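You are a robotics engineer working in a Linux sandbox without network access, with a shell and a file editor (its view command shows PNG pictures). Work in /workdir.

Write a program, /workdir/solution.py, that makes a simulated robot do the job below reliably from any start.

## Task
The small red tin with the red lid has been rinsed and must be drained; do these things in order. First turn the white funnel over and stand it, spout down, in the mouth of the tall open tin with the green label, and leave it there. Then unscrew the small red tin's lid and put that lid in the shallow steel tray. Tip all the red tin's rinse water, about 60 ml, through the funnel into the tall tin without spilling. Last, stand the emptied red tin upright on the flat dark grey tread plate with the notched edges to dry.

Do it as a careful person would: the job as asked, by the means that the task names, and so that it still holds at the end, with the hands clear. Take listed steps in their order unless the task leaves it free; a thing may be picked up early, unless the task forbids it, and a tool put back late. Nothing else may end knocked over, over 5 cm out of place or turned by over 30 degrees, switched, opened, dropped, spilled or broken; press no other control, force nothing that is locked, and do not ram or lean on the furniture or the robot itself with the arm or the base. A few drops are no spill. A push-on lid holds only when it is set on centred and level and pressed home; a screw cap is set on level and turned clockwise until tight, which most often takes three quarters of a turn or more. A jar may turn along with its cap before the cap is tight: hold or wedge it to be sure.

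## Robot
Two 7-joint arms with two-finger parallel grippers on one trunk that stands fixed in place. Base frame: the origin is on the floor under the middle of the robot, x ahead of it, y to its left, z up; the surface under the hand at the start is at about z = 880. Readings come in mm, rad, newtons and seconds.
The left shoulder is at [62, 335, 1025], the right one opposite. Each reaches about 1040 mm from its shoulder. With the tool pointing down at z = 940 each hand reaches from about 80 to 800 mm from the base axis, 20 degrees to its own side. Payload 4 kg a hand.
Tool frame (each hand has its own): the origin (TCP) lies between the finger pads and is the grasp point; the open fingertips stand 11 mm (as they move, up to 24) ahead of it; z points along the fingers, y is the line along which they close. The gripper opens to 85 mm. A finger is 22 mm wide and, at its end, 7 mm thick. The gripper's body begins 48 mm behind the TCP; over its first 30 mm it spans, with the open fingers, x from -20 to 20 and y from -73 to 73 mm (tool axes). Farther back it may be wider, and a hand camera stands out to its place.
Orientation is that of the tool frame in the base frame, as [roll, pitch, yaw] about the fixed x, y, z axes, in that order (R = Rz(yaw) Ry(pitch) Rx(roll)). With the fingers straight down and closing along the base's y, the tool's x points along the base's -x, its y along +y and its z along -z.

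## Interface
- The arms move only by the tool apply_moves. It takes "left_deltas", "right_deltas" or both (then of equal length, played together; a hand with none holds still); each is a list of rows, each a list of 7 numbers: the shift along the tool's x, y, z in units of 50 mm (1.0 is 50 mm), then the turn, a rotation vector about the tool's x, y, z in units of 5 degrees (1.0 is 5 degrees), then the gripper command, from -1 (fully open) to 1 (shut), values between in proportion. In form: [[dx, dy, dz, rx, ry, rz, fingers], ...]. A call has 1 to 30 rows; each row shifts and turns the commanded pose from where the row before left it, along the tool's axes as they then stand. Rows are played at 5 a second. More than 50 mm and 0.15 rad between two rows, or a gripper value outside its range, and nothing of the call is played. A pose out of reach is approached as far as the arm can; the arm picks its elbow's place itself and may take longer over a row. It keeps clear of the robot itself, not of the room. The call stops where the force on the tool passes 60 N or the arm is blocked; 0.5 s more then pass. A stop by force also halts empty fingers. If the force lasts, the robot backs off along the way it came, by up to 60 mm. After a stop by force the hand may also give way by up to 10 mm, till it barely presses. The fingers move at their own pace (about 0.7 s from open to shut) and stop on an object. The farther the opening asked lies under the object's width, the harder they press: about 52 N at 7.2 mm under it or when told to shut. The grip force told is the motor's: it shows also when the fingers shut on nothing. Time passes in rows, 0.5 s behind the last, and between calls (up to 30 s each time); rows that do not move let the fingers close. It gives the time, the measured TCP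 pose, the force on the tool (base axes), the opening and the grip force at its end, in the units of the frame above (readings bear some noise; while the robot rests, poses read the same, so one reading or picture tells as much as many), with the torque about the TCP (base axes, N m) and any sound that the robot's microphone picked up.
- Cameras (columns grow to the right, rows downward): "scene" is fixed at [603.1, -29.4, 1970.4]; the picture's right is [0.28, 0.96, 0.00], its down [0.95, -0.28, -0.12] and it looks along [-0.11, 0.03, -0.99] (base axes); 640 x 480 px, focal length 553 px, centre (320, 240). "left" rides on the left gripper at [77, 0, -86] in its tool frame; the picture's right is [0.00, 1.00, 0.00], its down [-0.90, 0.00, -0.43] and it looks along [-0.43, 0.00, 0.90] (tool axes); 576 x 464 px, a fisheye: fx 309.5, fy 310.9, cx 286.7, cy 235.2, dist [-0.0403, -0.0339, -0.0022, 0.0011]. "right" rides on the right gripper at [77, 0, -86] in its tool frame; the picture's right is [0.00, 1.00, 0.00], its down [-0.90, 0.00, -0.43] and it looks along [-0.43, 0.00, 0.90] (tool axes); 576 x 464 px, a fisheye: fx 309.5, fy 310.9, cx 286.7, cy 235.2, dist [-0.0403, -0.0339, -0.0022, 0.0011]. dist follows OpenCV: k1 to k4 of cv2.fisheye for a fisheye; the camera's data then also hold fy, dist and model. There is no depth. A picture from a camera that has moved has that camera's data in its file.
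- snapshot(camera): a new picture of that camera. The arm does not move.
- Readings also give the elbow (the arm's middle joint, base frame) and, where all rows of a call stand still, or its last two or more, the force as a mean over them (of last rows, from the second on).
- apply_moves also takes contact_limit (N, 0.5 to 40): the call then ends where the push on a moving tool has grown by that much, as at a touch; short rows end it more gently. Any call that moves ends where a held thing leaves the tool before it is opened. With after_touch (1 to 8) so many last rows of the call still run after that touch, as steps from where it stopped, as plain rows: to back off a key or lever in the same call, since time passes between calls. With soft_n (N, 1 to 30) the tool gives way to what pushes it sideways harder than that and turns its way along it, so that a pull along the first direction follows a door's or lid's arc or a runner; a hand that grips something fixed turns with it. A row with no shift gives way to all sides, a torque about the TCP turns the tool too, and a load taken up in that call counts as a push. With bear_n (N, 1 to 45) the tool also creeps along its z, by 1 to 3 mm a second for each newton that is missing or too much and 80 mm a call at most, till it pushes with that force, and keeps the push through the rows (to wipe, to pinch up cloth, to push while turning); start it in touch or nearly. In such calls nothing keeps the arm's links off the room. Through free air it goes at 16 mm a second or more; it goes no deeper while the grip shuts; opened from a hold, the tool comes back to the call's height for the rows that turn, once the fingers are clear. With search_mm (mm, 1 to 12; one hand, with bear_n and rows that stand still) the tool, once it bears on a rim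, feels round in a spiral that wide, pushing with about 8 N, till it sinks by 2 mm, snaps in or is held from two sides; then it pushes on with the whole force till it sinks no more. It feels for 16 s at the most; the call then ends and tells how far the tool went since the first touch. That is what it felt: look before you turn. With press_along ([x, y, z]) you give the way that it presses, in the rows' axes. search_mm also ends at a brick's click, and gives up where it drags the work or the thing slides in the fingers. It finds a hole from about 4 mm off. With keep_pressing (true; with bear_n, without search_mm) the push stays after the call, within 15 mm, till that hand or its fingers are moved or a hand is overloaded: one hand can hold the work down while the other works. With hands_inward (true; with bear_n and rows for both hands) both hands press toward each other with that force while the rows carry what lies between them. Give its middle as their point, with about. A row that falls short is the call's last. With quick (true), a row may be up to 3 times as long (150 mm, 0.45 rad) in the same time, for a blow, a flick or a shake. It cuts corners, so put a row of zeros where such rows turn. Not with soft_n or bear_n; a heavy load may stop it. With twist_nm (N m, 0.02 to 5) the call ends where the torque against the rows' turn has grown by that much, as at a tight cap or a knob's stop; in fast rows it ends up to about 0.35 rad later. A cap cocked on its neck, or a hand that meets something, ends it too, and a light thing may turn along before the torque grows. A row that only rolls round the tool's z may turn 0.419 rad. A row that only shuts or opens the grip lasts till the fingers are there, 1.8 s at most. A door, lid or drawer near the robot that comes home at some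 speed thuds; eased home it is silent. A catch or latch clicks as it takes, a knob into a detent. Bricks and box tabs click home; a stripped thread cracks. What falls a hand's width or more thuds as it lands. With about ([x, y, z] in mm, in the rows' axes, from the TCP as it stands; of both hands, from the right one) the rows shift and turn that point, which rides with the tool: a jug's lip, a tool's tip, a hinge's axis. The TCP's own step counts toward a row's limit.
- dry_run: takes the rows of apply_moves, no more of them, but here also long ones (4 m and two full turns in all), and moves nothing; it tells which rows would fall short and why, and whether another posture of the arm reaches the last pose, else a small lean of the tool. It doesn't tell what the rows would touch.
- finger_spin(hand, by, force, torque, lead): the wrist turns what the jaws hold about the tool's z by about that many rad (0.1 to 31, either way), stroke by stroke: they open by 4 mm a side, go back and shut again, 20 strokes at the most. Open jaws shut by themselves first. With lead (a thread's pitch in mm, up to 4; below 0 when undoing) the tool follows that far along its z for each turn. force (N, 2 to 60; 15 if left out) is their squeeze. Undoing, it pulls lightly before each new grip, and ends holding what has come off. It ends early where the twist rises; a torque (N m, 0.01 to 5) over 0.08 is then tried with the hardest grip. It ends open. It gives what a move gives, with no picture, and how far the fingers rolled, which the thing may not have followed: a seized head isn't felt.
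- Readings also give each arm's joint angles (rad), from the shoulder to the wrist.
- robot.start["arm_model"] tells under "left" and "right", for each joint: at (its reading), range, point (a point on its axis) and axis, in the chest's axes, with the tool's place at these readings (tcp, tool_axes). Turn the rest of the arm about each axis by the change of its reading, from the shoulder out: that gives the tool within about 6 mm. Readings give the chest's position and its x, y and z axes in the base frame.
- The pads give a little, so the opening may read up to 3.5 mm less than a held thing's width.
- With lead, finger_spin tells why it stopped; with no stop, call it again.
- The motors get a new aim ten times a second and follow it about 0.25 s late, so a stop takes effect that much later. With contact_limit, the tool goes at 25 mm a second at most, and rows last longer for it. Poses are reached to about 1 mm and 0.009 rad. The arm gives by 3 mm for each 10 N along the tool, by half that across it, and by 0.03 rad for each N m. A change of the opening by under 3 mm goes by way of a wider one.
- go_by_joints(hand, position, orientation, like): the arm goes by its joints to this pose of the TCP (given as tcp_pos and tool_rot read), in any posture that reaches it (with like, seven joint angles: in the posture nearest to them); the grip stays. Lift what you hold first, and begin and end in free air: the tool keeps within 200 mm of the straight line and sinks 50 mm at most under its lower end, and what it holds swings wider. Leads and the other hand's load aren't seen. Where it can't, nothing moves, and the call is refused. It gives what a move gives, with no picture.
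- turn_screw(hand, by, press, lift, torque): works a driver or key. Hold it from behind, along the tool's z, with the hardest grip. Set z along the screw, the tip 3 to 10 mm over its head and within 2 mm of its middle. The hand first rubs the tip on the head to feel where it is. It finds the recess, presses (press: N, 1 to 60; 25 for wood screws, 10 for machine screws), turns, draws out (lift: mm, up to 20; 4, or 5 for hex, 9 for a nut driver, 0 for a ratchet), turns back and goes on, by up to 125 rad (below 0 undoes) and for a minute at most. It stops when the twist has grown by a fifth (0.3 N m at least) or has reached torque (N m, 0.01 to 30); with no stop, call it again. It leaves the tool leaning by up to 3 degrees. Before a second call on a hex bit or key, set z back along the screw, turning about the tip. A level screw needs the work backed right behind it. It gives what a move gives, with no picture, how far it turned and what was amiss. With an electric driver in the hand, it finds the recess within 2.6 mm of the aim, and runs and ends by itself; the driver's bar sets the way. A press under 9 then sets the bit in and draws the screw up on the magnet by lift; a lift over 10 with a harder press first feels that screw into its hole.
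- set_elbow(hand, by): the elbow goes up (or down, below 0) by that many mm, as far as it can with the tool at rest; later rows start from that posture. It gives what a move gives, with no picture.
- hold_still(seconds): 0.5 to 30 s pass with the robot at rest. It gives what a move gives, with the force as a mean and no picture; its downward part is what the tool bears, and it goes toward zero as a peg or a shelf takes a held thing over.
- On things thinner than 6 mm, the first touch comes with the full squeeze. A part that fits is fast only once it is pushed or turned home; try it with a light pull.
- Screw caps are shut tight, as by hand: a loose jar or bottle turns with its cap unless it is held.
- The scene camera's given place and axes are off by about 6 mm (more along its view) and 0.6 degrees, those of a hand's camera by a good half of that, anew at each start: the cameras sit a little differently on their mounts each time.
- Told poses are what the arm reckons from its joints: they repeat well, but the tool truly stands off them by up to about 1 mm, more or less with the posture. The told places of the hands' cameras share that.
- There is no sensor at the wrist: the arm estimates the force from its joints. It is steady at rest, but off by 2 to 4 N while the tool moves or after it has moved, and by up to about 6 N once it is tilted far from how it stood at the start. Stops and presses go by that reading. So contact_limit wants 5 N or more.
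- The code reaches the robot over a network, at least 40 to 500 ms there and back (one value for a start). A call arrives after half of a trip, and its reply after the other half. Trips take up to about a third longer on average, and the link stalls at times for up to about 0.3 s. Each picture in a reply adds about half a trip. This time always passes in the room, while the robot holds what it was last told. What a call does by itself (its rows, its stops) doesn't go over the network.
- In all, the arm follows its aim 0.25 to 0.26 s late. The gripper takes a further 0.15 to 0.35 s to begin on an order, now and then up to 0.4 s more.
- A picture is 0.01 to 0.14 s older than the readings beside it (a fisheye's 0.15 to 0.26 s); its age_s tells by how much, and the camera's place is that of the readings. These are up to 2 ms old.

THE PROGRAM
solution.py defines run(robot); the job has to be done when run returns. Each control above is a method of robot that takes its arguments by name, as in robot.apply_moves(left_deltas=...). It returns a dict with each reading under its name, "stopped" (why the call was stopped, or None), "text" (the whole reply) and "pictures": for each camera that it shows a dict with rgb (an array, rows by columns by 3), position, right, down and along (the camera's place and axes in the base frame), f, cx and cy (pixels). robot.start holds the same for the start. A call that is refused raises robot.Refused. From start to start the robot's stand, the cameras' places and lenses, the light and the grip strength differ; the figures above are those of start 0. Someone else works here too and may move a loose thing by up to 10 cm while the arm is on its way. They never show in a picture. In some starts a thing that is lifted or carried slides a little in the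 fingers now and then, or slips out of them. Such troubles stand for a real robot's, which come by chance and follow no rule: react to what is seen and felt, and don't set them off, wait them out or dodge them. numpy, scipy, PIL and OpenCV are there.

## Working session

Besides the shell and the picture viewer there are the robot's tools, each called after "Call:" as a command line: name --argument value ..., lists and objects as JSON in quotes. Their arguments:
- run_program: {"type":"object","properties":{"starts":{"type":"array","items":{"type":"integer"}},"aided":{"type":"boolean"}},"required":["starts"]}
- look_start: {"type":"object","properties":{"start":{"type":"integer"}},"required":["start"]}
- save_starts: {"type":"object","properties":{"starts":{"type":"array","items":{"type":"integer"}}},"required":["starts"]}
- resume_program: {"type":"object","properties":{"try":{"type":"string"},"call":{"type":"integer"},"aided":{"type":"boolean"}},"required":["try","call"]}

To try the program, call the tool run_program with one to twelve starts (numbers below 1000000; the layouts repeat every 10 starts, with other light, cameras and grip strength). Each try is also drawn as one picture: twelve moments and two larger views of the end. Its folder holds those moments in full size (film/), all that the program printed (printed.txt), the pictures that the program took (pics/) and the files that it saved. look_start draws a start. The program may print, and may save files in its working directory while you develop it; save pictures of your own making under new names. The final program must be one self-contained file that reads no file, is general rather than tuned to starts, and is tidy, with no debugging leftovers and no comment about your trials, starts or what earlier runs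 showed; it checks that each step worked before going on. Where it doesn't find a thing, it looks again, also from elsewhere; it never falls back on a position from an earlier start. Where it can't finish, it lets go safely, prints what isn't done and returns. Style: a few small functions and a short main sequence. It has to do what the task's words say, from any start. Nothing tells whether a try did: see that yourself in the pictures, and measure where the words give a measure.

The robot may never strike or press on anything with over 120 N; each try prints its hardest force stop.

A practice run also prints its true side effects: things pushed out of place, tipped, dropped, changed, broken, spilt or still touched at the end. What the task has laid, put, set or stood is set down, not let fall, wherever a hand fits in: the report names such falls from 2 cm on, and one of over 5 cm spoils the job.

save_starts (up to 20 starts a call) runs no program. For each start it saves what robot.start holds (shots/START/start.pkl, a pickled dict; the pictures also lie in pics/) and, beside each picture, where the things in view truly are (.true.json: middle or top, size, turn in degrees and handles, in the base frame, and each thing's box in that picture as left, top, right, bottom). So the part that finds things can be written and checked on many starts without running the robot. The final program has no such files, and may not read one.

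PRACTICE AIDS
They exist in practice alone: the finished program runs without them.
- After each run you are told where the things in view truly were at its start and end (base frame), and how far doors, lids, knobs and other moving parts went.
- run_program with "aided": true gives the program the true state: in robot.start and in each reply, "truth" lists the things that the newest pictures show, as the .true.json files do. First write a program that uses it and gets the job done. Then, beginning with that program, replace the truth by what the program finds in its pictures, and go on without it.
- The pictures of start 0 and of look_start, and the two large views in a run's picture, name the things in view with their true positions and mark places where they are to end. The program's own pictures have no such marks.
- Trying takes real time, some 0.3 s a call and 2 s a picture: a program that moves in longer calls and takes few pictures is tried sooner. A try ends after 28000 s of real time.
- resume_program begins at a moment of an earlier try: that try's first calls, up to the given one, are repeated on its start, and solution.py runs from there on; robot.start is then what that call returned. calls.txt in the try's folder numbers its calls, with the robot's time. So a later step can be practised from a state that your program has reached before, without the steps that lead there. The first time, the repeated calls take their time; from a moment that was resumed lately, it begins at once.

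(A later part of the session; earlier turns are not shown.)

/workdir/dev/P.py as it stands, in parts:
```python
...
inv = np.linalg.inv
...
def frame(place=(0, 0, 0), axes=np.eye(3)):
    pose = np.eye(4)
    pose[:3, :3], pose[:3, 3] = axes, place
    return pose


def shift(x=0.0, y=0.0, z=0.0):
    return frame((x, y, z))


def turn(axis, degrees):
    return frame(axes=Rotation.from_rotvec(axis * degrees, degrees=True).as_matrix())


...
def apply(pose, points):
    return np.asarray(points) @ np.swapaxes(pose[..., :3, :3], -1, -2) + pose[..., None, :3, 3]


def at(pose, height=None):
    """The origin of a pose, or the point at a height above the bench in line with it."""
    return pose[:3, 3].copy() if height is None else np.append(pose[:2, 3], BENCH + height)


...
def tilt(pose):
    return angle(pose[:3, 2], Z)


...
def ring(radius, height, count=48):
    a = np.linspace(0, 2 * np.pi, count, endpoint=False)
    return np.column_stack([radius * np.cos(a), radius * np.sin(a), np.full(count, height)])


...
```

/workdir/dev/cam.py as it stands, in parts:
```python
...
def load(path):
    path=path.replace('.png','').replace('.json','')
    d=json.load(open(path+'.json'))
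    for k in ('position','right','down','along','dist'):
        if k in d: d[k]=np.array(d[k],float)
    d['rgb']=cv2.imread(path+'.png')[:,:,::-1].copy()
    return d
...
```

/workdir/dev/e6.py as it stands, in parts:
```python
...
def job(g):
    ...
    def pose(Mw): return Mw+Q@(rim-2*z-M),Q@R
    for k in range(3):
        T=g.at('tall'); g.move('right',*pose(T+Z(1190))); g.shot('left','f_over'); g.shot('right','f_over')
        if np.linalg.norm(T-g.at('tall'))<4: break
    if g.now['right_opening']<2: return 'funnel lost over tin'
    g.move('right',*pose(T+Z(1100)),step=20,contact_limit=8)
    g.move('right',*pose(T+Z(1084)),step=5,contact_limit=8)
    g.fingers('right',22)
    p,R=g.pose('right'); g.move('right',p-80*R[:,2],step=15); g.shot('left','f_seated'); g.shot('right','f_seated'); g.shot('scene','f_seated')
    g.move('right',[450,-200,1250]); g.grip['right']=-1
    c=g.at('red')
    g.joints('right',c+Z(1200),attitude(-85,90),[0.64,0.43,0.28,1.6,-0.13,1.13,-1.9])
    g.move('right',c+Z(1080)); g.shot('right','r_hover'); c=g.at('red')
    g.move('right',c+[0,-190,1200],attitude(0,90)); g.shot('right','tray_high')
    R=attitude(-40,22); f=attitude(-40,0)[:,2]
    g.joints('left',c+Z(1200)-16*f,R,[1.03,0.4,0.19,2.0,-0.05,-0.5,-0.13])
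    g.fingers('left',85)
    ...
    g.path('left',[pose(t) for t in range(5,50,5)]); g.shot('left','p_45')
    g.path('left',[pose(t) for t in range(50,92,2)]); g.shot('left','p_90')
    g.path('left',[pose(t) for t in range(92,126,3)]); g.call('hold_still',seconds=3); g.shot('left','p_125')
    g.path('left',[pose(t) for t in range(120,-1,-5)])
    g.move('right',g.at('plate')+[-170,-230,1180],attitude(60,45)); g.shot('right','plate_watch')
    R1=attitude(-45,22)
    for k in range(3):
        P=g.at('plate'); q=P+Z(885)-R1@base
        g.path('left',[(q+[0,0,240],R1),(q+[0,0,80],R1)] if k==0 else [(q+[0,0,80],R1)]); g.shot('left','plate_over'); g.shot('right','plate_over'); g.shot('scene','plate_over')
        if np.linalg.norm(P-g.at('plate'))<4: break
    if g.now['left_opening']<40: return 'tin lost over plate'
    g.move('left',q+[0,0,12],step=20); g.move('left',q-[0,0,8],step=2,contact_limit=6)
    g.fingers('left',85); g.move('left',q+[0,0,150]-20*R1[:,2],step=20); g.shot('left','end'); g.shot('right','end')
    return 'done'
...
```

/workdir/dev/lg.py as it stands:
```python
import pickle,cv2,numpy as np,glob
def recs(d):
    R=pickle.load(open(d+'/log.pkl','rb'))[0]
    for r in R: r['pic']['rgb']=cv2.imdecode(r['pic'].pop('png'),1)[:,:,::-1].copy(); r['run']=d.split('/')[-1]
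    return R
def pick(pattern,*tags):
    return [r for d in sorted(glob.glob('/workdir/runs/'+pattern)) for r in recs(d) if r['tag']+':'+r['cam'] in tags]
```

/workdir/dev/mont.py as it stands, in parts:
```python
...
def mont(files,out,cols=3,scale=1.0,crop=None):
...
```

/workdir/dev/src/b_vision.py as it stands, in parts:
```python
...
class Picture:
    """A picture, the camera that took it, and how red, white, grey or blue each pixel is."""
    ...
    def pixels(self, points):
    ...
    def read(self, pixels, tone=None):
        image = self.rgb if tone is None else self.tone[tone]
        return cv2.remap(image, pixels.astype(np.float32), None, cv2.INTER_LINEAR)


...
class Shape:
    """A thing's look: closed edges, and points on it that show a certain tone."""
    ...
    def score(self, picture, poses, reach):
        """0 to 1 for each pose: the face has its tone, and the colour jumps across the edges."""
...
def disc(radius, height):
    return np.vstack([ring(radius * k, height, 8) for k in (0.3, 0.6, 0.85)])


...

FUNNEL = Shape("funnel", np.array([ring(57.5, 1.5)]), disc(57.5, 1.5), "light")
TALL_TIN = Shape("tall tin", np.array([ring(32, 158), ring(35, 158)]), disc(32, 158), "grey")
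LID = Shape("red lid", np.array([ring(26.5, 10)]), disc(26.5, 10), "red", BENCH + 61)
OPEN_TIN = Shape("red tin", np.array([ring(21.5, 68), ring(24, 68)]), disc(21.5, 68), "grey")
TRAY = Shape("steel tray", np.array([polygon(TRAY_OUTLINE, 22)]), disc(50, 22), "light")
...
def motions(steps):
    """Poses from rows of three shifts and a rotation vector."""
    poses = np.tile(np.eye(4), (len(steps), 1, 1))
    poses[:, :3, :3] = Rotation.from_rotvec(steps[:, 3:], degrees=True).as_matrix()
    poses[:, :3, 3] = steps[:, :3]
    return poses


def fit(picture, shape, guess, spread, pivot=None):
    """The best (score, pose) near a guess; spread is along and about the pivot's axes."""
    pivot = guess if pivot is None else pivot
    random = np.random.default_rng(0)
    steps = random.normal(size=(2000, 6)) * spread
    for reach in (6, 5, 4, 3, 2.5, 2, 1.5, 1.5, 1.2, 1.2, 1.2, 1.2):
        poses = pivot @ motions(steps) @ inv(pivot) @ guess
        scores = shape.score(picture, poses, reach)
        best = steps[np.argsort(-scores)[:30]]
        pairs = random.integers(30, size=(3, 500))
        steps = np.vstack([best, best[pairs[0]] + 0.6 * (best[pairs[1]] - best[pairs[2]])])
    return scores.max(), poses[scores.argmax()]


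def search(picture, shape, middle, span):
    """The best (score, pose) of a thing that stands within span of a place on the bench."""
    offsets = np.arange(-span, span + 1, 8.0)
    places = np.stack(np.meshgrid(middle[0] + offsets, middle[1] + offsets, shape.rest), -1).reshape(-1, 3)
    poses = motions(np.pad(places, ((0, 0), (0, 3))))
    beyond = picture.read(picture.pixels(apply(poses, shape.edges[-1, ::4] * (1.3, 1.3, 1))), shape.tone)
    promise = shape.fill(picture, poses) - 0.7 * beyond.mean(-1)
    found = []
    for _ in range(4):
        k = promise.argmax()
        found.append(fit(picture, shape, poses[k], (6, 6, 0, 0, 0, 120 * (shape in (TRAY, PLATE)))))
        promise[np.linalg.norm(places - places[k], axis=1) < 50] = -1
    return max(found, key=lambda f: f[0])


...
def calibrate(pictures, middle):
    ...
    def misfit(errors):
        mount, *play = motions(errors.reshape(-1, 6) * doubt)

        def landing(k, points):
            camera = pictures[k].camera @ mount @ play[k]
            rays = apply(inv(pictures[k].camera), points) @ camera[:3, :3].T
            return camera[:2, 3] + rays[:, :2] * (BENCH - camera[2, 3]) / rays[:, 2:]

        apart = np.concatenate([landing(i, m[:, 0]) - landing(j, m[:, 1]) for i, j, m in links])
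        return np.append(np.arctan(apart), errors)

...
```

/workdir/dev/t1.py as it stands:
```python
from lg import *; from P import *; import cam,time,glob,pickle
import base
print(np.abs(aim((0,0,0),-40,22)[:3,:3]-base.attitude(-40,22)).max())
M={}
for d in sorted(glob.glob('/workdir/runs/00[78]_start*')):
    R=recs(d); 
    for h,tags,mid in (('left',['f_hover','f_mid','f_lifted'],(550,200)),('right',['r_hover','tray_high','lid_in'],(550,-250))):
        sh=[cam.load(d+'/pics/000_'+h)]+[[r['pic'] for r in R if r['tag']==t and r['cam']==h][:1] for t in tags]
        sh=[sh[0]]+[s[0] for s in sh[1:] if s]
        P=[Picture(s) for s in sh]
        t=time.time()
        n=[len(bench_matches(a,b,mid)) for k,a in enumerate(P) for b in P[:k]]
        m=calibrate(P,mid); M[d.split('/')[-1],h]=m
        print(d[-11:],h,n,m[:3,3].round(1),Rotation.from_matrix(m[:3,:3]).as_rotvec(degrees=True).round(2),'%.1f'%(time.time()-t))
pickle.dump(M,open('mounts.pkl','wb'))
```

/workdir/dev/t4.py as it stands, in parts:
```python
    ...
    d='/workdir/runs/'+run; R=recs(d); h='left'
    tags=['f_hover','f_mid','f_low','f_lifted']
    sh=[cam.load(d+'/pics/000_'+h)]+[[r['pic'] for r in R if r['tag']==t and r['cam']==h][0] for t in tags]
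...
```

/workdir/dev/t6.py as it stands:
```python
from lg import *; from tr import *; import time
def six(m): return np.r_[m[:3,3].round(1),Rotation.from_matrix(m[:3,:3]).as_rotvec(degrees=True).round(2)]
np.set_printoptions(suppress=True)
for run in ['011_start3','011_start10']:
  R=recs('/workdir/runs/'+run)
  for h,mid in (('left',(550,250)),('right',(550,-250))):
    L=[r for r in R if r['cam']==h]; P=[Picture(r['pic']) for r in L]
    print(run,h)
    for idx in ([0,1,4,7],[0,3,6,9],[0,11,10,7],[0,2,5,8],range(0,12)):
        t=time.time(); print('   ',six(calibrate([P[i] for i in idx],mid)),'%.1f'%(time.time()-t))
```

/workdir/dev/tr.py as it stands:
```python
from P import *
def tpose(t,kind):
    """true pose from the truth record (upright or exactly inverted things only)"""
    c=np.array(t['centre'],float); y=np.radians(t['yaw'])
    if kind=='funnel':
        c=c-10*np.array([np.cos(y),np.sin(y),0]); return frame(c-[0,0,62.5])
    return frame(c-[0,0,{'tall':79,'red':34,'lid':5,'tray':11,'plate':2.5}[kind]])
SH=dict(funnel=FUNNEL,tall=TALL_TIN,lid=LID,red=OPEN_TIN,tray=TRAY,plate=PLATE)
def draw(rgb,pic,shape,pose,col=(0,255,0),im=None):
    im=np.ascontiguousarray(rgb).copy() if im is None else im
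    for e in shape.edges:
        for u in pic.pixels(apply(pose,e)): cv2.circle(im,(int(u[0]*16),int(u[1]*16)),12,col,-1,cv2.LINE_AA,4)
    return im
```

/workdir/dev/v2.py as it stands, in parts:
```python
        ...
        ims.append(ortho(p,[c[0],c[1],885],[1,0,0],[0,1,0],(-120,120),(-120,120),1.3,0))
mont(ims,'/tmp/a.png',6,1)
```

```bash
cd /workdir/dev; python - <<'E'
s=open('src/b_vision.py').read()
s=s.replace("return np.append(np.arctan(apart), errors)","return np.append(np.arctan(apart * (1 + mount[2, 3] / 400)), errors)")
s=s.replace("scores = shape.score(picture, poses, reach)","scores = shape.score(picture, poses, reach) - 0.003 * ((steps / np.maximum(spread, 1e-6)) ** 2).sum(1)")
s=s.replace("(6, 6, 0, 0, 0, 120","(8, 8, 4, 0, 0, 120")
open('src/b_vision.py','w').write(s)
E
cat src/a_geometry.py src/b_vision.py > P.py; python t6.py | head -12; sed -i 's/        P=\[Picture(s) for s in sh\]/        P=[Picture(s) for s in sh]\n        if len(P)<2: M[d.split("\/")[-1],h]=np.eye(4); continue/' t1.py; python t1.py > /dev/null
cat > t2.py <<'E'
from lg import *; from tr import *; import pickle,time
np.set_printoptions(linewidth=200,suppress=True)
M=pickle.load(open('mounts.pkl','rb'))
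RR=[r for d in sorted(glob.glob('/workdir/runs/00[78]_start*')) for r in recs(d)]
for tag,cam,k in [('f_hover','left','funnel'),('f_mid','left','funnel'),('f_low','left','funnel'),('f_over','left','tall'),('f_over','right','tall'),('r_hover','right','lid'),('r_above','left','lid'),('r_low','left','lid'),('r_held','left','lid'),('r_over','right','lid'),('r_lid','right','lid'),('r_open','left','red'),('lid_off','right','red'),('tray_high','right','tray'),('tray_over','right','tray'),('plate_watch','right','plate')]:
    E=[];S=[];t0=time.time()
    for r in RR:
        if (r['tag'],r['cam'])!=(tag,cam): continue
        T=tpose(r['truth'][k],k); pic=Picture(r['pic'],M[r['run'],cam])
        s,p=search(pic,SH[k],at(T)+[13,-9,0],60)
        h=SH[k].edges[0,0,2]; c=at(pic.camera); a=at(p)+Z*h-c; b=at(T)+Z*h-c
        E.append(np.r_[at(p)-at(T),np.linalg.norm(b)/np.linalg.norm(a)*100-100]); S.append(s)
    E=np.array(E)
    print(tag,cam,k,'mean',np.median(E,0).round(1),'sd',E.std(0).round(1),'d',np.linalg.norm(E[:,:2],axis=1).round(1),'S %.2f %.2f'%(min(S),max(S)))
E
python t2.py
```

```text
011_start3 left
    [  0.7    1.9  -16.4   -0.1    0.23   0.21] 0.9
    [  1.     2.2  -17.4   -0.05   0.12   0.3 ] 0.8
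    [  1.9    1.3  -15.3   -0.12   0.04   0.43] 0.9
    [  0.4    1.9  -15.6   -0.1    0.26   0.01] 0.9
    [  1.1    1.7  -15.7   -0.11   0.16   0.27] 12.7
011_start3 right
    [-0.    0.8  -4.5   0.24  0.02  0.1 ] 0.7
    [-0.1   0.4  -3.3   0.02  0.07  0.08] 0.6
    [ 1.    0.5  -1.5   0.14  0.04  0.14] 0.7
    [ 1.1   1.   -0.3   0.22 -0.    0.08] 0.6
    [ 1.4   0.2  -1.3   0.17 -0.01  0.27] 9.2
f_hover left funnel mean [-0.7 -0.3  4.8  1.4] sd [1.8 1.6 1.5 0.5] d [2.6 2.8 3.2 1.1 2.2 2.5 1.8 3.3 1.7 1.1 3.3 1.4 1.5 3.5] S 0.58 0.74
f_mid left funnel mean [-0.6 -0.4  5.7  2.1] sd [1.3 3.3 0.8 0.6] d [ 1.6  2.8  1.9  3.1  1.6  2.1  2.1  0.7 13.   2.7  1.   2.2  2.8  0.6  1.3  1. ] S 0.59 0.76
f_low left funnel mean [-0.4  0.4  5.6  2.5] sd [1.4 1.3 1.  0.6] d [2.  1.2 3.8 1.5 1.4 0.8 1.6 2.7 1.7 2.6 2.9 1.5 1.  1.4] S 0.62 0.75
f_over left tall mean [ 0.2 -2.7 -6.  -1.4] sd [1.5 3.9 2.8 1. ] d [ 2.4  4.6  2.7  0.7  5.9  3.   4.5  2.6  3.1 10.3  3.1  4.9  6.8  3.8] S 0.70 0.75
f_over right tall mean [ 2.2 -1.2 -6.3 -2.5] sd [3.1 1.4 3.  1.4] d [1.3 1.4 5.3 7.1 0.8 0.3 6.  4.7 6.8 6.1 1.9 6.8 4.  0.5] S 0.65 0.74
r_hover right lid mean [-0.3 -0.8  0.3  0.2] sd [0.8 0.9 0.9 0.5] d [1.  1.3 0.3 0.3 2.5 0.8 0.9 1.3 0.2 2.5 3.  1.6 0.7] S 0.70 0.73
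r_above left lid mean [-1.2 -1.6 -0.6 -0.3] sd [1.4 1.4 0.7 0.5] d [4.1 2.8 3.1 1.  2.9 2.3 0.4 2.  1.3 3.3 0.4 2.9 2.4] S 0.69 0.72
r_low left lid mean [-0.7 -2.  -1.1 -1. ] sd [1.2 1.2 0.6 1.1] d [3.  2.4 2.9 0.8 2.9 2.1 1.9 0.8 1.6 2.9 0.9 3.4 2.6] S 0.69 0.73
r_held left lid mean [-1.  -1.9 -1.2 -1.4] sd [1.3 1.2 0.6 1.2] d [3.5 2.5 2.7 1.  2.4 2.  1.5 1.1 1.8 2.6 1.1 2.9 2.7] S 0.69 0.74
r_over right lid mean [-0.7 -0.6  1.2  0.6] sd [0.8 0.7 0.8 0.4] d [1.4 1.2 1.1 0.5 1.9 1.1 0.7 1.  1.1 2.  1.7 1.1 0.9] S 0.73 0.76
r_lid right lid mean [-0.8  0.8 -0.4 -0.5] sd [0.8 0.6 0.8 0.6] d [2.5 1.4 1.  0.9 1.7 1.8 0.8 0.4 0.8 2.2 1.7 0.8 1.4] S 0.68 0.73
r_open left red mean [ 0.5 -2.7 -3.4 -3.7] sd [1.6 1.3 0.9 1.4] d [2.5 2.8 3.5 1.  3.4 2.9 4.2 0.6 1.5 3.4 2.4 4.5 3.8] S 0.57 0.72
lid_off right red mean [ 0.7 -0.6  4.1  1.9] sd [2.  0.9 4.1 2. ] d [1.1 2.1 0.3 5.7 0.8 2.2 2.1 0.8 5.2 1.  0.8 2.9 3.3] S 0.64 0.74
tray_high right tray mean [-0.4 -0.4  0.3  0.1] sd [0.9 0.9 1.4 0.4] d [1.1 0.5 1.5 1.1 1.8 0.8 1.9 1.2 1.8 1.1 0.7 1.2 1.3] S 0.74 0.78
tray_over right tray mean [-0.7 -0.2 -2.3 -0.9] sd [0.7 1.1 2.3 0.8] d [2.4 0.9 1.1 0.7 1.8 1.5 0.5 2.2 0.9 1.6 1.3 1.  1.4] S 0.64 0.71
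plate_watch right plate mean [ 0.1 -1.1 -1.8 -0.2] sd [1.1 1.2 1.3 0.2] d [0.2 1.4 1.3 1.1 2.4 1.3 3.1 2.1 1.5 1.6 3.7 2.5] S 0.65 0.70
```

```bash
cd /workdir/dev; cat > t7.py <<'E'
from lg import *; from tr import *; import pickle,time; from mont import mont
np.set_printoptions(linewidth=200,suppress=True)
M=pickle.load(open('mounts.pkl','rb'))
RR=[r for d in sorted(glob.glob('/workdir/runs/00[78]_start*')) for r in recs(d)]
ims=[]
for k,views,rs,hs in [('funnel',['f_hover:left','f_low:left'],np.arange(54,62,.5),np.arange(-4,12,1.)),('tall',['f_over:left','f_over:right'],np.arange(28,42,.5),np.arange(146,164,1.)),('lid',['r_hover:right','r_low:left','r_lid:right'],np.arange(23,30,.25),np.arange(4,14,1.)),('red',['r_open:left','lid_off:right'],np.arange(18,30,.25),np.arange(52,74,1.))]:
    S=np.zeros((len(hs),len(rs)))
    L=[r for r in RR if r['tag']+':'+r['cam'] in views]
    o=np.stack(np.meshgrid(np.arange(-3,3.1,.5),np.arange(-3,3.1,.5),0),-1).reshape(-1,3)
    for r in L:
        T=tpose(r['truth'][k],k); pic=Picture(r['pic'],M[r['run'],r['cam']]); poses=T@motions(np.pad(o,((0,0),(0,3))))
        for i,h in enumerate(hs):
            for j,rad in enumerate(rs):
                sh=Shape('',np.array([ring(rad,h)]),SH[k].face,SH[k].tone); S[i,j]+=sh.score(pic,poses,1.0).max()/len(L)
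    print(k); 
    for j in range(len(rs)): print('  r %.2f h %.0f s %.3f'%(rs[j],hs[S[:,j].argmax()],S[:,j].max()),end='' if j%6<5 else '\n')
    print()
E
python t7.py
```

```text
funnel
  r 54.00 h 11 s 0.384  r 54.50 h 11 s 0.414  r 55.00 h 11 s 0.475  r 55.50 h 11 s 0.596  r 56.00 h 11 s 0.682  r 56.50 h 11 s 0.713
  r 57.00 h 9 s 0.718  r 57.50 h 8 s 0.721  r 58.00 h 6 s 0.723  r 58.50 h 4 s 0.722  r 59.00 h 2 s 0.718  r 59.50 h 1 s 0.708
  r 60.00 h 0 s 0.687  r 60.50 h -2 s 0.653  r 61.00 h -3 s 0.616  r 61.50 h -4 s 0.574
tall
  r 28.00 h 159 s 0.602  r 28.50 h 160 s 0.635  r 29.00 h 161 s 0.664  r 29.50 h 162 s 0.708  r 30.00 h 162 s 0.759  r 30.50 h 161 s 0.786
  r 31.00 h 160 s 0.795  r 31.50 h 158 s 0.796  r 32.00 h 156 s 0.792  r 32.50 h 153 s 0.778  r 33.00 h 152 s 0.766  r 33.50 h 151 s 0.747
  r 34.00 h 151 s 0.736  r 34.50 h 149 s 0.733  r 35.00 h 149 s 0.723  r 35.50 h 149 s 0.707  r 36.00 h 147 s 0.688  r 36.50 h 151 s 0.663
  r 37.00 h 149 s 0.669  r 37.50 h 147 s 0.672  r 38.00 h 146 s 0.671  r 38.50 h 146 s 0.658  r 39.00 h 146 s 0.631  r 39.50 h 146 s 0.604
  r 40.00 h 146 s 0.578  r 40.50 h 146 s 0.541  r 41.00 h 146 s 0.504  r 41.50 h 146 s 0.472
lid
  r 23.00 h 13 s 0.347  r 23.25 h 13 s 0.358  r 23.50 h 13 s 0.372  r 23.75 h 13 s 0.390  r 24.00 h 13 s 0.415  r 24.25 h 13 s 0.451
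  r 24.50 h 13 s 0.492  r 24.75 h 13 s 0.531  r 25.00 h 12 s 0.565  r 25.25 h 12 s 0.602  r 25.50 h 12 s 0.625  r 25.75 h 11 s 0.646
  r 26.00 h 10 s 0.655  r 26.25 h 10 s 0.665  r 26.50 h 9 s 0.669  r 26.75 h 9 s 0.665  r 27.00 h 8 s 0.663  r 27.25 h 8 s 0.649
  r 27.50 h 7 s 0.637  r 27.75 h 7 s 0.616  r 28.00 h 6 s 0.592  r 28.25 h 6 s 0.571  r 28.50 h 5 s 0.546  r 28.75 h 5 s 0.528
  r 29.00 h 5 s 0.504  r 29.25 h 5 s 0.485  r 29.50 h 5 s 0.472  r 29.75 h 5 s 0.463
red
  r 18.00 h 58 s 0.455  r 18.25 h 57 s 0.462  r 18.50 h 56 s 0.467  r 18.75 h 73 s 0.485  r 19.00 h 73 s 0.506  r 19.25 h 72 s 0.536
  r 19.50 h 72 s 0.572  r 19.75 h 71 s 0.616  r 20.00 h 70 s 0.652  r 20.25 h 69 s 0.680  r 20.50 h 69 s 0.701  r 20.75 h 68 s 0.716
  r 21.00 h 67 s 0.722  r 21.25 h 67 s 0.713  r 21.50 h 66 s 0.705  r 21.75 h 66 s 0.688  r 22.00 h 68 s 0.691  r 22.25 h 67 s 0.696
  r 22.50 h 67 s 0.699  r 22.75 h 66 s 0.704  r 23.00 h 65 s 0.704  r 23.25 h 68 s 0.719  r 23.50 h 68 s 0.725  r 23.75 h 67 s 0.735
  r 24.00 h 66 s 0.733  r 24.25 h 66 s 0.724  r 24.50 h 65 s 0.711  r 24.75 h 64 s 0.698  r 25.00 h 63 s 0.680  r 25.25 h 63 s 0.662
  r 25.50 h 62 s 0.651  r 25.75 h 62 s 0.632  r 26.00 h 62 s 0.619  r 26.25 h 61 s 0.621  r 26.50 h 60 s 0.625  r 26.75 h 60 s 0.624
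  r 27.00 h 59 s 0.624  r 27.25 h 58 s 0.621  r 27.50 h 58 s 0.616  r 27.75 h 57 s 0.610  r 28.00 h 56 s 0.598  r 28.25 h 56 s 0.583
  r 28.50 h 53 s 0.570  r 28.75 h 52 s 0.555  r 29.00 h 58 s 0.547  r 29.25 h 58 s 0.535  r 29.50 h 57 s 0.526  r 29.75 h 56 s 0.518
```

```bash
cd /workdir/dev; python - <<'E'
s=open('src/b_vision.py').read()
s=s.replace("ring(57.5, 1.5)]), disc(57.5, 1.5)","ring(58.3, 3.5)]), disc(58, 3.5)")
s=s.replace("ring(32, 158), ring(35, 158)]), disc(32, 158)","ring(31.4, 158), ring(34, 158)]), disc(31, 158)")
s=s.replace("ring(26.5, 10)]), disc(26.5, 10)","ring(26.4, 9.5)]), disc(26, 10)")
s=s.replace("ring(21.5, 68), ring(24, 68)]), disc(21.5, 68)","ring(21, 67.5), ring(23.6, 67.5)]), disc(21, 68)")
open('src/b_vision.py','w').write(s)
E
cat src/a_geometry.py src/b_vision.py > P.py; python t2.py | grep -E "funnel|tall|red"
cat >> tr.py <<'E'
def tool(now,h): return frame(now[h+'_tcp_pos'],Rotation.from_euler('xyz',now[h+'_tool_rot']).as_matrix())
E
cat > t8.py <<'E'
from lg import *; from tr import *; import pickle,time; from mont import mont
np.set_printoptions(linewidth=200,suppress=True)
M=pickle.load(open('mounts.pkl','rb'))
RUNS=[recs(d) for d in sorted(glob.glob('/workdir/runs/00[78]_start*'))]
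out={}
def get(R,tag,cam):
    L=[r for r in R if (r['tag'],r['cam'])==(tag,cam)]; return L[-1] if L else None
def rep(key,r,s,p,k,pic):
    t=r['truth'][k]; c=apply(p,[[0,0,62.5 if k=='funnel' else 34]])[0]; d=np.array(t['centre'])-c
    if k=='funnel': ax=d@p[:3,2]; e=(ax,np.linalg.norm(d-ax*p[:3,2])-10)
    else: e=(d@p[:3,2],np.linalg.norm(d-(d@p[:3,2])*p[:3,2]))
    out.setdefault(key,[]).append((s,*e,tilt(p)-t['tilt']))
    ims.setdefault(key,[]).append(draw(r['pic']['rgb'],pic,SH[k],p))
ims={}
for R in RUNS:
    r=get(R,'f_low','left'); held=inv(tool(r['now'],'left'))@tpose(r['truth']['funnel'],'funnel')
    for tag in ('f_lifted','f_offer'):
        r=get(R,tag,'left'); T=tool(r['now'],'left'); pic=Picture(r['pic'],M[r['run'],'left'])
        s,p=fit(pic,FUNNEL,T@held,(5,2,6,1,10,1),T); rep(tag,r,s,p,'funnel',pic)
    for tag in ('f_pre','f_in','f_taken'):
        r=get(R,tag,'right')
        if r is None: continue
        pic=Picture(r['pic'],M[r['run'],'right']); s,p=fit(pic,FUNNEL,p,(4,4,4,3,3,0)); rep(tag,r,s,p,'funnel',pic)
    if r is None: continue
    held=inv(tool(r['now'],'right'))@p
    r=get(R,'f_over','right'); T=tool(r['now'],'right'); pic=Picture(r['pic'],M[r['run'],'right'])
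    s,p=fit(pic,FUNNEL,T@held,(6,2,6,5,10,3),T); rep('f_over',r,s,p,'funnel',pic)
    for tag,cam in (('f_seated','right'),('f_seated','left'),('f_watch','right'),('plate_watch','right')):
        r=get(R,tag,cam)
        if r is None or r['truth']['tall']['tilt']>5: continue
        pic=Picture(r['pic'],M[r['run'],cam]); g=tpose(r['truth']['tall'],'tall')@shift(z=202)@turn(X,180)
        s,p=fit(pic,FUNNEL,g,(6,6,3,8,8,0),g@shift(z=50)); rep(tag+cam,r,s,p,'funnel',pic)
    r=get(R,'r_held','left'); held=inv(tool(r['now'],'left'))@tpose(r['truth']['red'],'red')
    for tag in ('r_open','r_lift','p_0','p_45','p_90','p_125','plate_over'):
        r=get(R,tag,'left')
        if r is None: continue
        T=tool(r['now'],'left'); pic=Picture(r['pic'],M[r['run'],'left'])
        s,p=fit(pic,OPEN_TIN,T@held,(12,2,12,3,15,3),T); rep(tag,r,s,p,'red',pic)
for k,v in out.items():
    v=np.array(v); print(k,'\n  S',v[:,0].round(2),'\n  ax',v[:,1].round(0),'lat',v[:,2].round(0),'\n  tilt',v[:,3].round(0))
pickle.dump(ims,open('/tmp/ims.pkl','wb'))
E
python t8.py
```

```text
f_hover left funnel mean [-1.2  0.4  0.6  0.1] sd [2.5 1.9 1.6 0.6] d [2.2 3.4 5.4 2.9 3.3 0.5 2.4 3.2 2.1 2.8 4.4 3.1 3.4 4. ] S 0.56 0.76
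f_mid left funnel mean [-0.5  0.9  1.2  0.3] sd [1.5 3.3 0.9 0.7] d [ 2.4  0.5  1.4  3.6  2.2  1.2  1.4  1.5 12.2  3.4  1.9  2.8  2.   1.4  1.6  0.2] S 0.58 0.77
f_low left funnel mean [-0.5  0.2  1.8  0.6] sd [1.4 1.3 1.  0.6] d [2.  1.5 3.9 0.8 0.7 1.1 2.4 2.9 2.3 3.1 2.5 2.2 0.2 0.4] S 0.63 0.75
f_over left tall mean [ 0.7 -0.2 -4.  -0.6] sd [1.5 4.3 2.8 1. ] d [ 1.1  0.8  1.1  2.1 12.8  2.1  3.5  3.8  0.8  8.7  3.9  1.3  2.   4.8] S 0.72 0.77
f_over right tall mean [ 2.8 -0.7 -4.  -1.8] sd [2.3 1.2 1.6 0.9] d [3.7 2.3 2.7 4.8 2.7 2.2 4.2 6.  3.7 3.8 3.7 3.5 2.8 2.3] S 0.69 0.73
r_open left red mean [-0.3 -1.9 -1.7 -1.4] sd [1.6 1.4 0.9 1.5] d [3.6 2.8 2.9 0.3 2.9 1.8 3.1 1.  0.9 3.2 1.2 3.8 3.1] S 0.58 0.73
lid_off right red mean [1.4 0.1 5.5 2.5] sd [1.  0.8 2.7 1.3] d [3.5 2.  1.4 1.1 1.1 3.  3.  1.4 2.  1.1 1.2 4.1 1. ] S 0.67 0.80Traceback (most recent call last):
  File "/workdir/dev/t8.py", line 33, in <module>
    r=get(R,'r_held','left'); held=inv(tool(r['now'],'left'))@tpose(r['truth']['red'],'red')
                                            ~^^^^^^^
TypeError: 'NoneType' object is not subscriptable
```

```bash
cd /workdir/dev; sed -i "s/    r=get(R,'r_held','left'); held=/    r=get(R,'r_held','left')\n    if r is None: continue\n    held=/" t8.py; python t8.py
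cat > t3.py <<'E'
from lg import *; from tr import *; import pickle,time; from mont import mont
M=pickle.load(open('mounts.pkl','rb'))
RR=[r for d in sorted(glob.glob('/workdir/runs/00[78]_start*')) for r in recs(d)]
ims=[]
for tag,cam,k,idx in [('f_hover','left','funnel',(0,2,5,10,13)),('f_over','left','tall',(0,2,4,9,13)),('f_over','right','tall',(0,2,3,7,13))]:
    L=[r for r in RR if (r['tag'],r['cam'])==(tag,cam)]
    for i in idx:
        r=L[i]; T=tpose(r['truth'][k],k); pic=Picture(r['pic'],M[r['run'],cam])
        s,p=search(pic,SH[k],at(T)+[13,-9,0],60)
        u=pic.pixels(apply(T,SH[k].edges[0])).mean(0).astype(int); w=64 if k=='funnel' else 48; z=384/2/w
        im=cv2.resize(r['pic']['rgb'][u[1]-w:u[1]+w,u[0]-w:u[0]+w],None,fx=z,fy=z,interpolation=cv2.INTER_CUBIC)
        for e in SH[k].edges:
            for v in pic.pixels(apply(p,e)): cv2.circle(im,tuple(((v-u+w+.5)*z-.5).round().astype(int)),1,(255,0,0),-1)
        cv2.putText(im,r['run']+' %.2f'%s,(5,15),0,.5,(255,255,0))
        ims.append(im)
mont(ims,'/tmp/a.png',5,1)
E
python t3.py
```

```text
f_lifted 
  S [0.67 0.67 0.67 0.67 0.67 0.67 0.64 0.65 0.64 0.62 0.64 0.62 0.67 0.65] 
  ax [-2. -2.  1. -1. -3. -2. -1. -2. -2.  2. -2. -2.  0. -2.] lat [ 3.  1.  3.  3. -0.  1.  3.  3.  4. -1.  1.  3.  1.  2.] 
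  tilt [1. 1. 1. 1. 1. 1. 2. 1. 2. 3. 1. 1. 1. 3.]
f_offer 
  S [0.64 0.58 0.65 0.63 0.59 0.64 0.59 0.61 0.59 0.62 0.6  0.6  0.6  0.63] 
  ax [-1.  3.  3. -0.  2.  2.  1. -2. -1.  0.  1.  0.  1.  0.] lat [ 2. -0.  1. -2.  3.  0.  2.  1.  0.  2.  1.  1.  3.  2.] 
  tilt [ 0. -2. -1. -2.  0. -0.  0. -1. -1.  1.  0.  0.  2.  2.]
f_pre 
  S [0.59 0.64 0.63 0.63 0.65 0.6  0.63 0.57 0.62 0.59 0.61 0.59 0.66 0.63] 
  ax [-4. -2. -3. -2. -2. -1. -3. -2. -4. -1. -3. -4. -2. -0.] lat [ 4.  3.  4.  4.  4.  3.  3. -3.  5.  3.  5.  5.  4.  2.] 
  tilt [-3.  2.  1.  2.  2.  0.  2. -1.  1.  2.  2.  3.  1.  2.]
f_in 
  S [0.49 0.6  0.57 0.59 0.58 0.6  0.55 0.55 0.6  0.56 0.56 0.55 0.54 0.56] 
  ax [-1.  0. -1. -2.  1. -0.  2.  2. -2. -1. -1. -1.  0.  0.] lat [ 4.  2.  3.  5.  2.  4.  3. -1.  5.  5.  7.  5.  5.  4.] 
  tilt [-2.  1.  1.  2.  2.  2. -1. -0.  2.  1. -0.  2. -1. -2.]
f_taken 
  S [0.55 0.56 0.56 0.56 0.55 0.56 0.54 0.55 0.56 0.55 0.55 0.53 0.56 0.56] 
  ax [-4.  1. -1.  2.  3.  2.  3.  3.  2.  2.  3.  3.  0.  3.] lat [ 7.  5.  5.  4.  5.  5.  3. -3.  5.  4.  6.  4.  6.  3.] 
  tilt [-1. -1. -1.  0.  1. -1. -1. -1. -1. -1.  0. -1. -0. -2.]
f_over 
  S [0.57 0.57 0.58 0.6  0.61 0.56 0.59 0.52 0.58 0.54 0.6  0.5  0.57 0.55] 
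  ax [-5. -0. -0.  3.  4.  2.  3.  2.  0. -1.  2.  1. -3.  1.] lat [11.  6.  7. 10.  8.  5.  8. -0.  6.  8. 10.  6. 10.  7.] 
  tilt [-2.  0.  0. -3. -3. -2. -2.  0. -1.  0. -3. -2.  0. -2.]
f_seatedright 
  S [0.67 0.7  0.67 0.63 0.63 0.64 0.69 0.66 0.61 0.64 0.63 0.63 0.68 0.69] 
  ax [ 0. -2.  0. -1. -1. -1.  1.  2. -0. -0. -1. -0. -0.  1.] lat [ 1.  2.  1.  3.  4.  2.  2. -4. -1.  2.  2.  3.  3.  2.] 
  tilt [-2. -0.  2.  2.  1.  3.  1.  1.  1. -1.  2. -1.  2.  2.]
f_seatedleft 
  S [0.74 0.72 0.73 0.73 0.67 0.73 0.7  0.72 0.67 0.73 0.72 0.68 0.68 0.73] 
  ax [ 2.  2.  1. -1.  1.  1.  2.  0. -2.  1.  3. -0.  0.  2.] lat [0. 1. 2. 4. 4. 4. 4. 1. 4. 3. 3. 5. 4. 4.] 
  tilt [-1. -0. -0.  0. -7. -0. -1. -2. -7. -1. -0. -6. -6.  1.]
f_watchright 
  S [0.75 0.78 0.75 0.74 0.77 0.74 0.73 0.76 0.75 0.74 0.73 0.76 0.75] 
  ax [1. 0. 1. 1. 1. 2. 4. 1. 3. 2. 2. 1. 1.] lat [-3. -1. -3. -2.  0. -2. -5.  0. -3. -2. -1.  1. -3.] 
  tilt [-3.  2.  1.  1.  1.  1. -1.  2. -2. -1. -1.  2.  0.]
plate_watchright 
  S [0.64 0.65 0.64 0.66 0.65 0.64 0.62 0.64 0.63 0.61 0.67] 
  ax [ 1. -1. -1. -1.  2. -1.  1.  1.  1.  0.  1.] lat [-3. -2. -1. -2. -5.  0. -2.  0. -3.  1. -2.] 
  tilt [-3.  0.  1.  1. -2.  1. -2.  0. -2.  1. -0.]
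r_open 
  S [0.77 0.76 0.78 0.77 0.74 0.76 0.76 0.74 0.76 0.73 0.74 0.76 0.76] 
  ax [ 0.  1.  2.  0. -0.  1.  1.  1.  1. -0.  0.  1. -0.] lat [3. 2. 3. 0. 2. 2. 3. 1. 0. 3. 2. 3. 3.] 
  tilt [2. 2. 1. 1. 1. 1. 0. 1. 1. 0. 0. 0. 1.]
r_lift 
  S [0.77 0.76 0.78 0.78 0.75 0.76 0.79 0.75 0.78 0.74 0.75 0.76 0.77] 
  ax [ 0.  1.  2. -0. -1.  1.  0.  0.  1. -0.  0.  0. -0.] lat [3. 1. 2. 1. 2. 2. 2. 1. 2. 3. 1. 3. 2.] 
  tilt [ 2.  2.  1.  1.  1.  1. -1.  1.  2.  1.  0.  1.  1.]
p_0 
  S [0.8  0.79 0.83 0.81 0.77 0.78 0.31 0.78 0.81 0.78 0.78 0.78 0.8 ] 
  ax [   0.    1.    2.    0.   -1.    1. -241.    1.    0.    0.    0.    0.   -0.] lat [  3.   1.   3.   0.   2.   2. 154.   1.   2.   3.   1.   2.   3.] 
  tilt [ 1.  2. -0. -1.  1.  1.  6.  1.  1.  1. -0. -1.  1.]
p_45 
  S [0.79 0.77 0.78 0.79 0.7  0.79 0.79 0.79 0.76 0.75 0.77 0.79] 
  ax [ 1.  2.  3. -0. -2.  2. -1.  1.  1. -0.  0. -1.] lat [3. 2. 3. 0. 3. 1. 1. 2. 3. 1. 4. 2.] 
  tilt [-0. -0. -0.  0.  2.  0.  0. -1.  0.  0. -0. -0.]
p_90 
  S [0.72 0.73 0.72 0.72 0.73 0.73 0.72 0.73 0.71 0.69 0.7  0.72] 
  ax [ 3.  1.  3.  1. -3.  2. -0.  2.  3. -0. -2. -2.] lat [1. 0. 2. 2. 2. 2. 1. 2. 2. 1. 4. 2.] 
  tilt [-0. -1. -1. -0.  1. -0. -0. -0.  1. -0. -0. -1.]
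p_125 
  S [0.76 0.77 0.76 0.75 0.79 0.78 0.77 0.76 0.75 0.73 0.78 0.76] 
  ax [ 2.  1.  2. -0. -3.  1. -2.  0.  1.  0.  0. -0.] lat [2. 1. 2. 2. 3. 2. 2. 1. 0. 2. 3. 3.] 
  tilt [ 0.  1.  0.  0. -0.  1.  1. -1. -0.  0. -0.  0.]
plate_over 
  S [0.81 0.78 0.82 0.8  0.75 0.78 0.78 0.81 0.77 0.77 0.75 0.79] 
  ax [ 1.  1.  2. -0. -1.  0.  1.  0. -1.  0.  0. -0.] lat [3. 2. 2. 1. 2. 1. 1. 1. 3. 2. 3. 2.] 
  tilt [-1.  1. -1.  0.  1.  1.  1.  1.  1.  0. -0.  1.]
```

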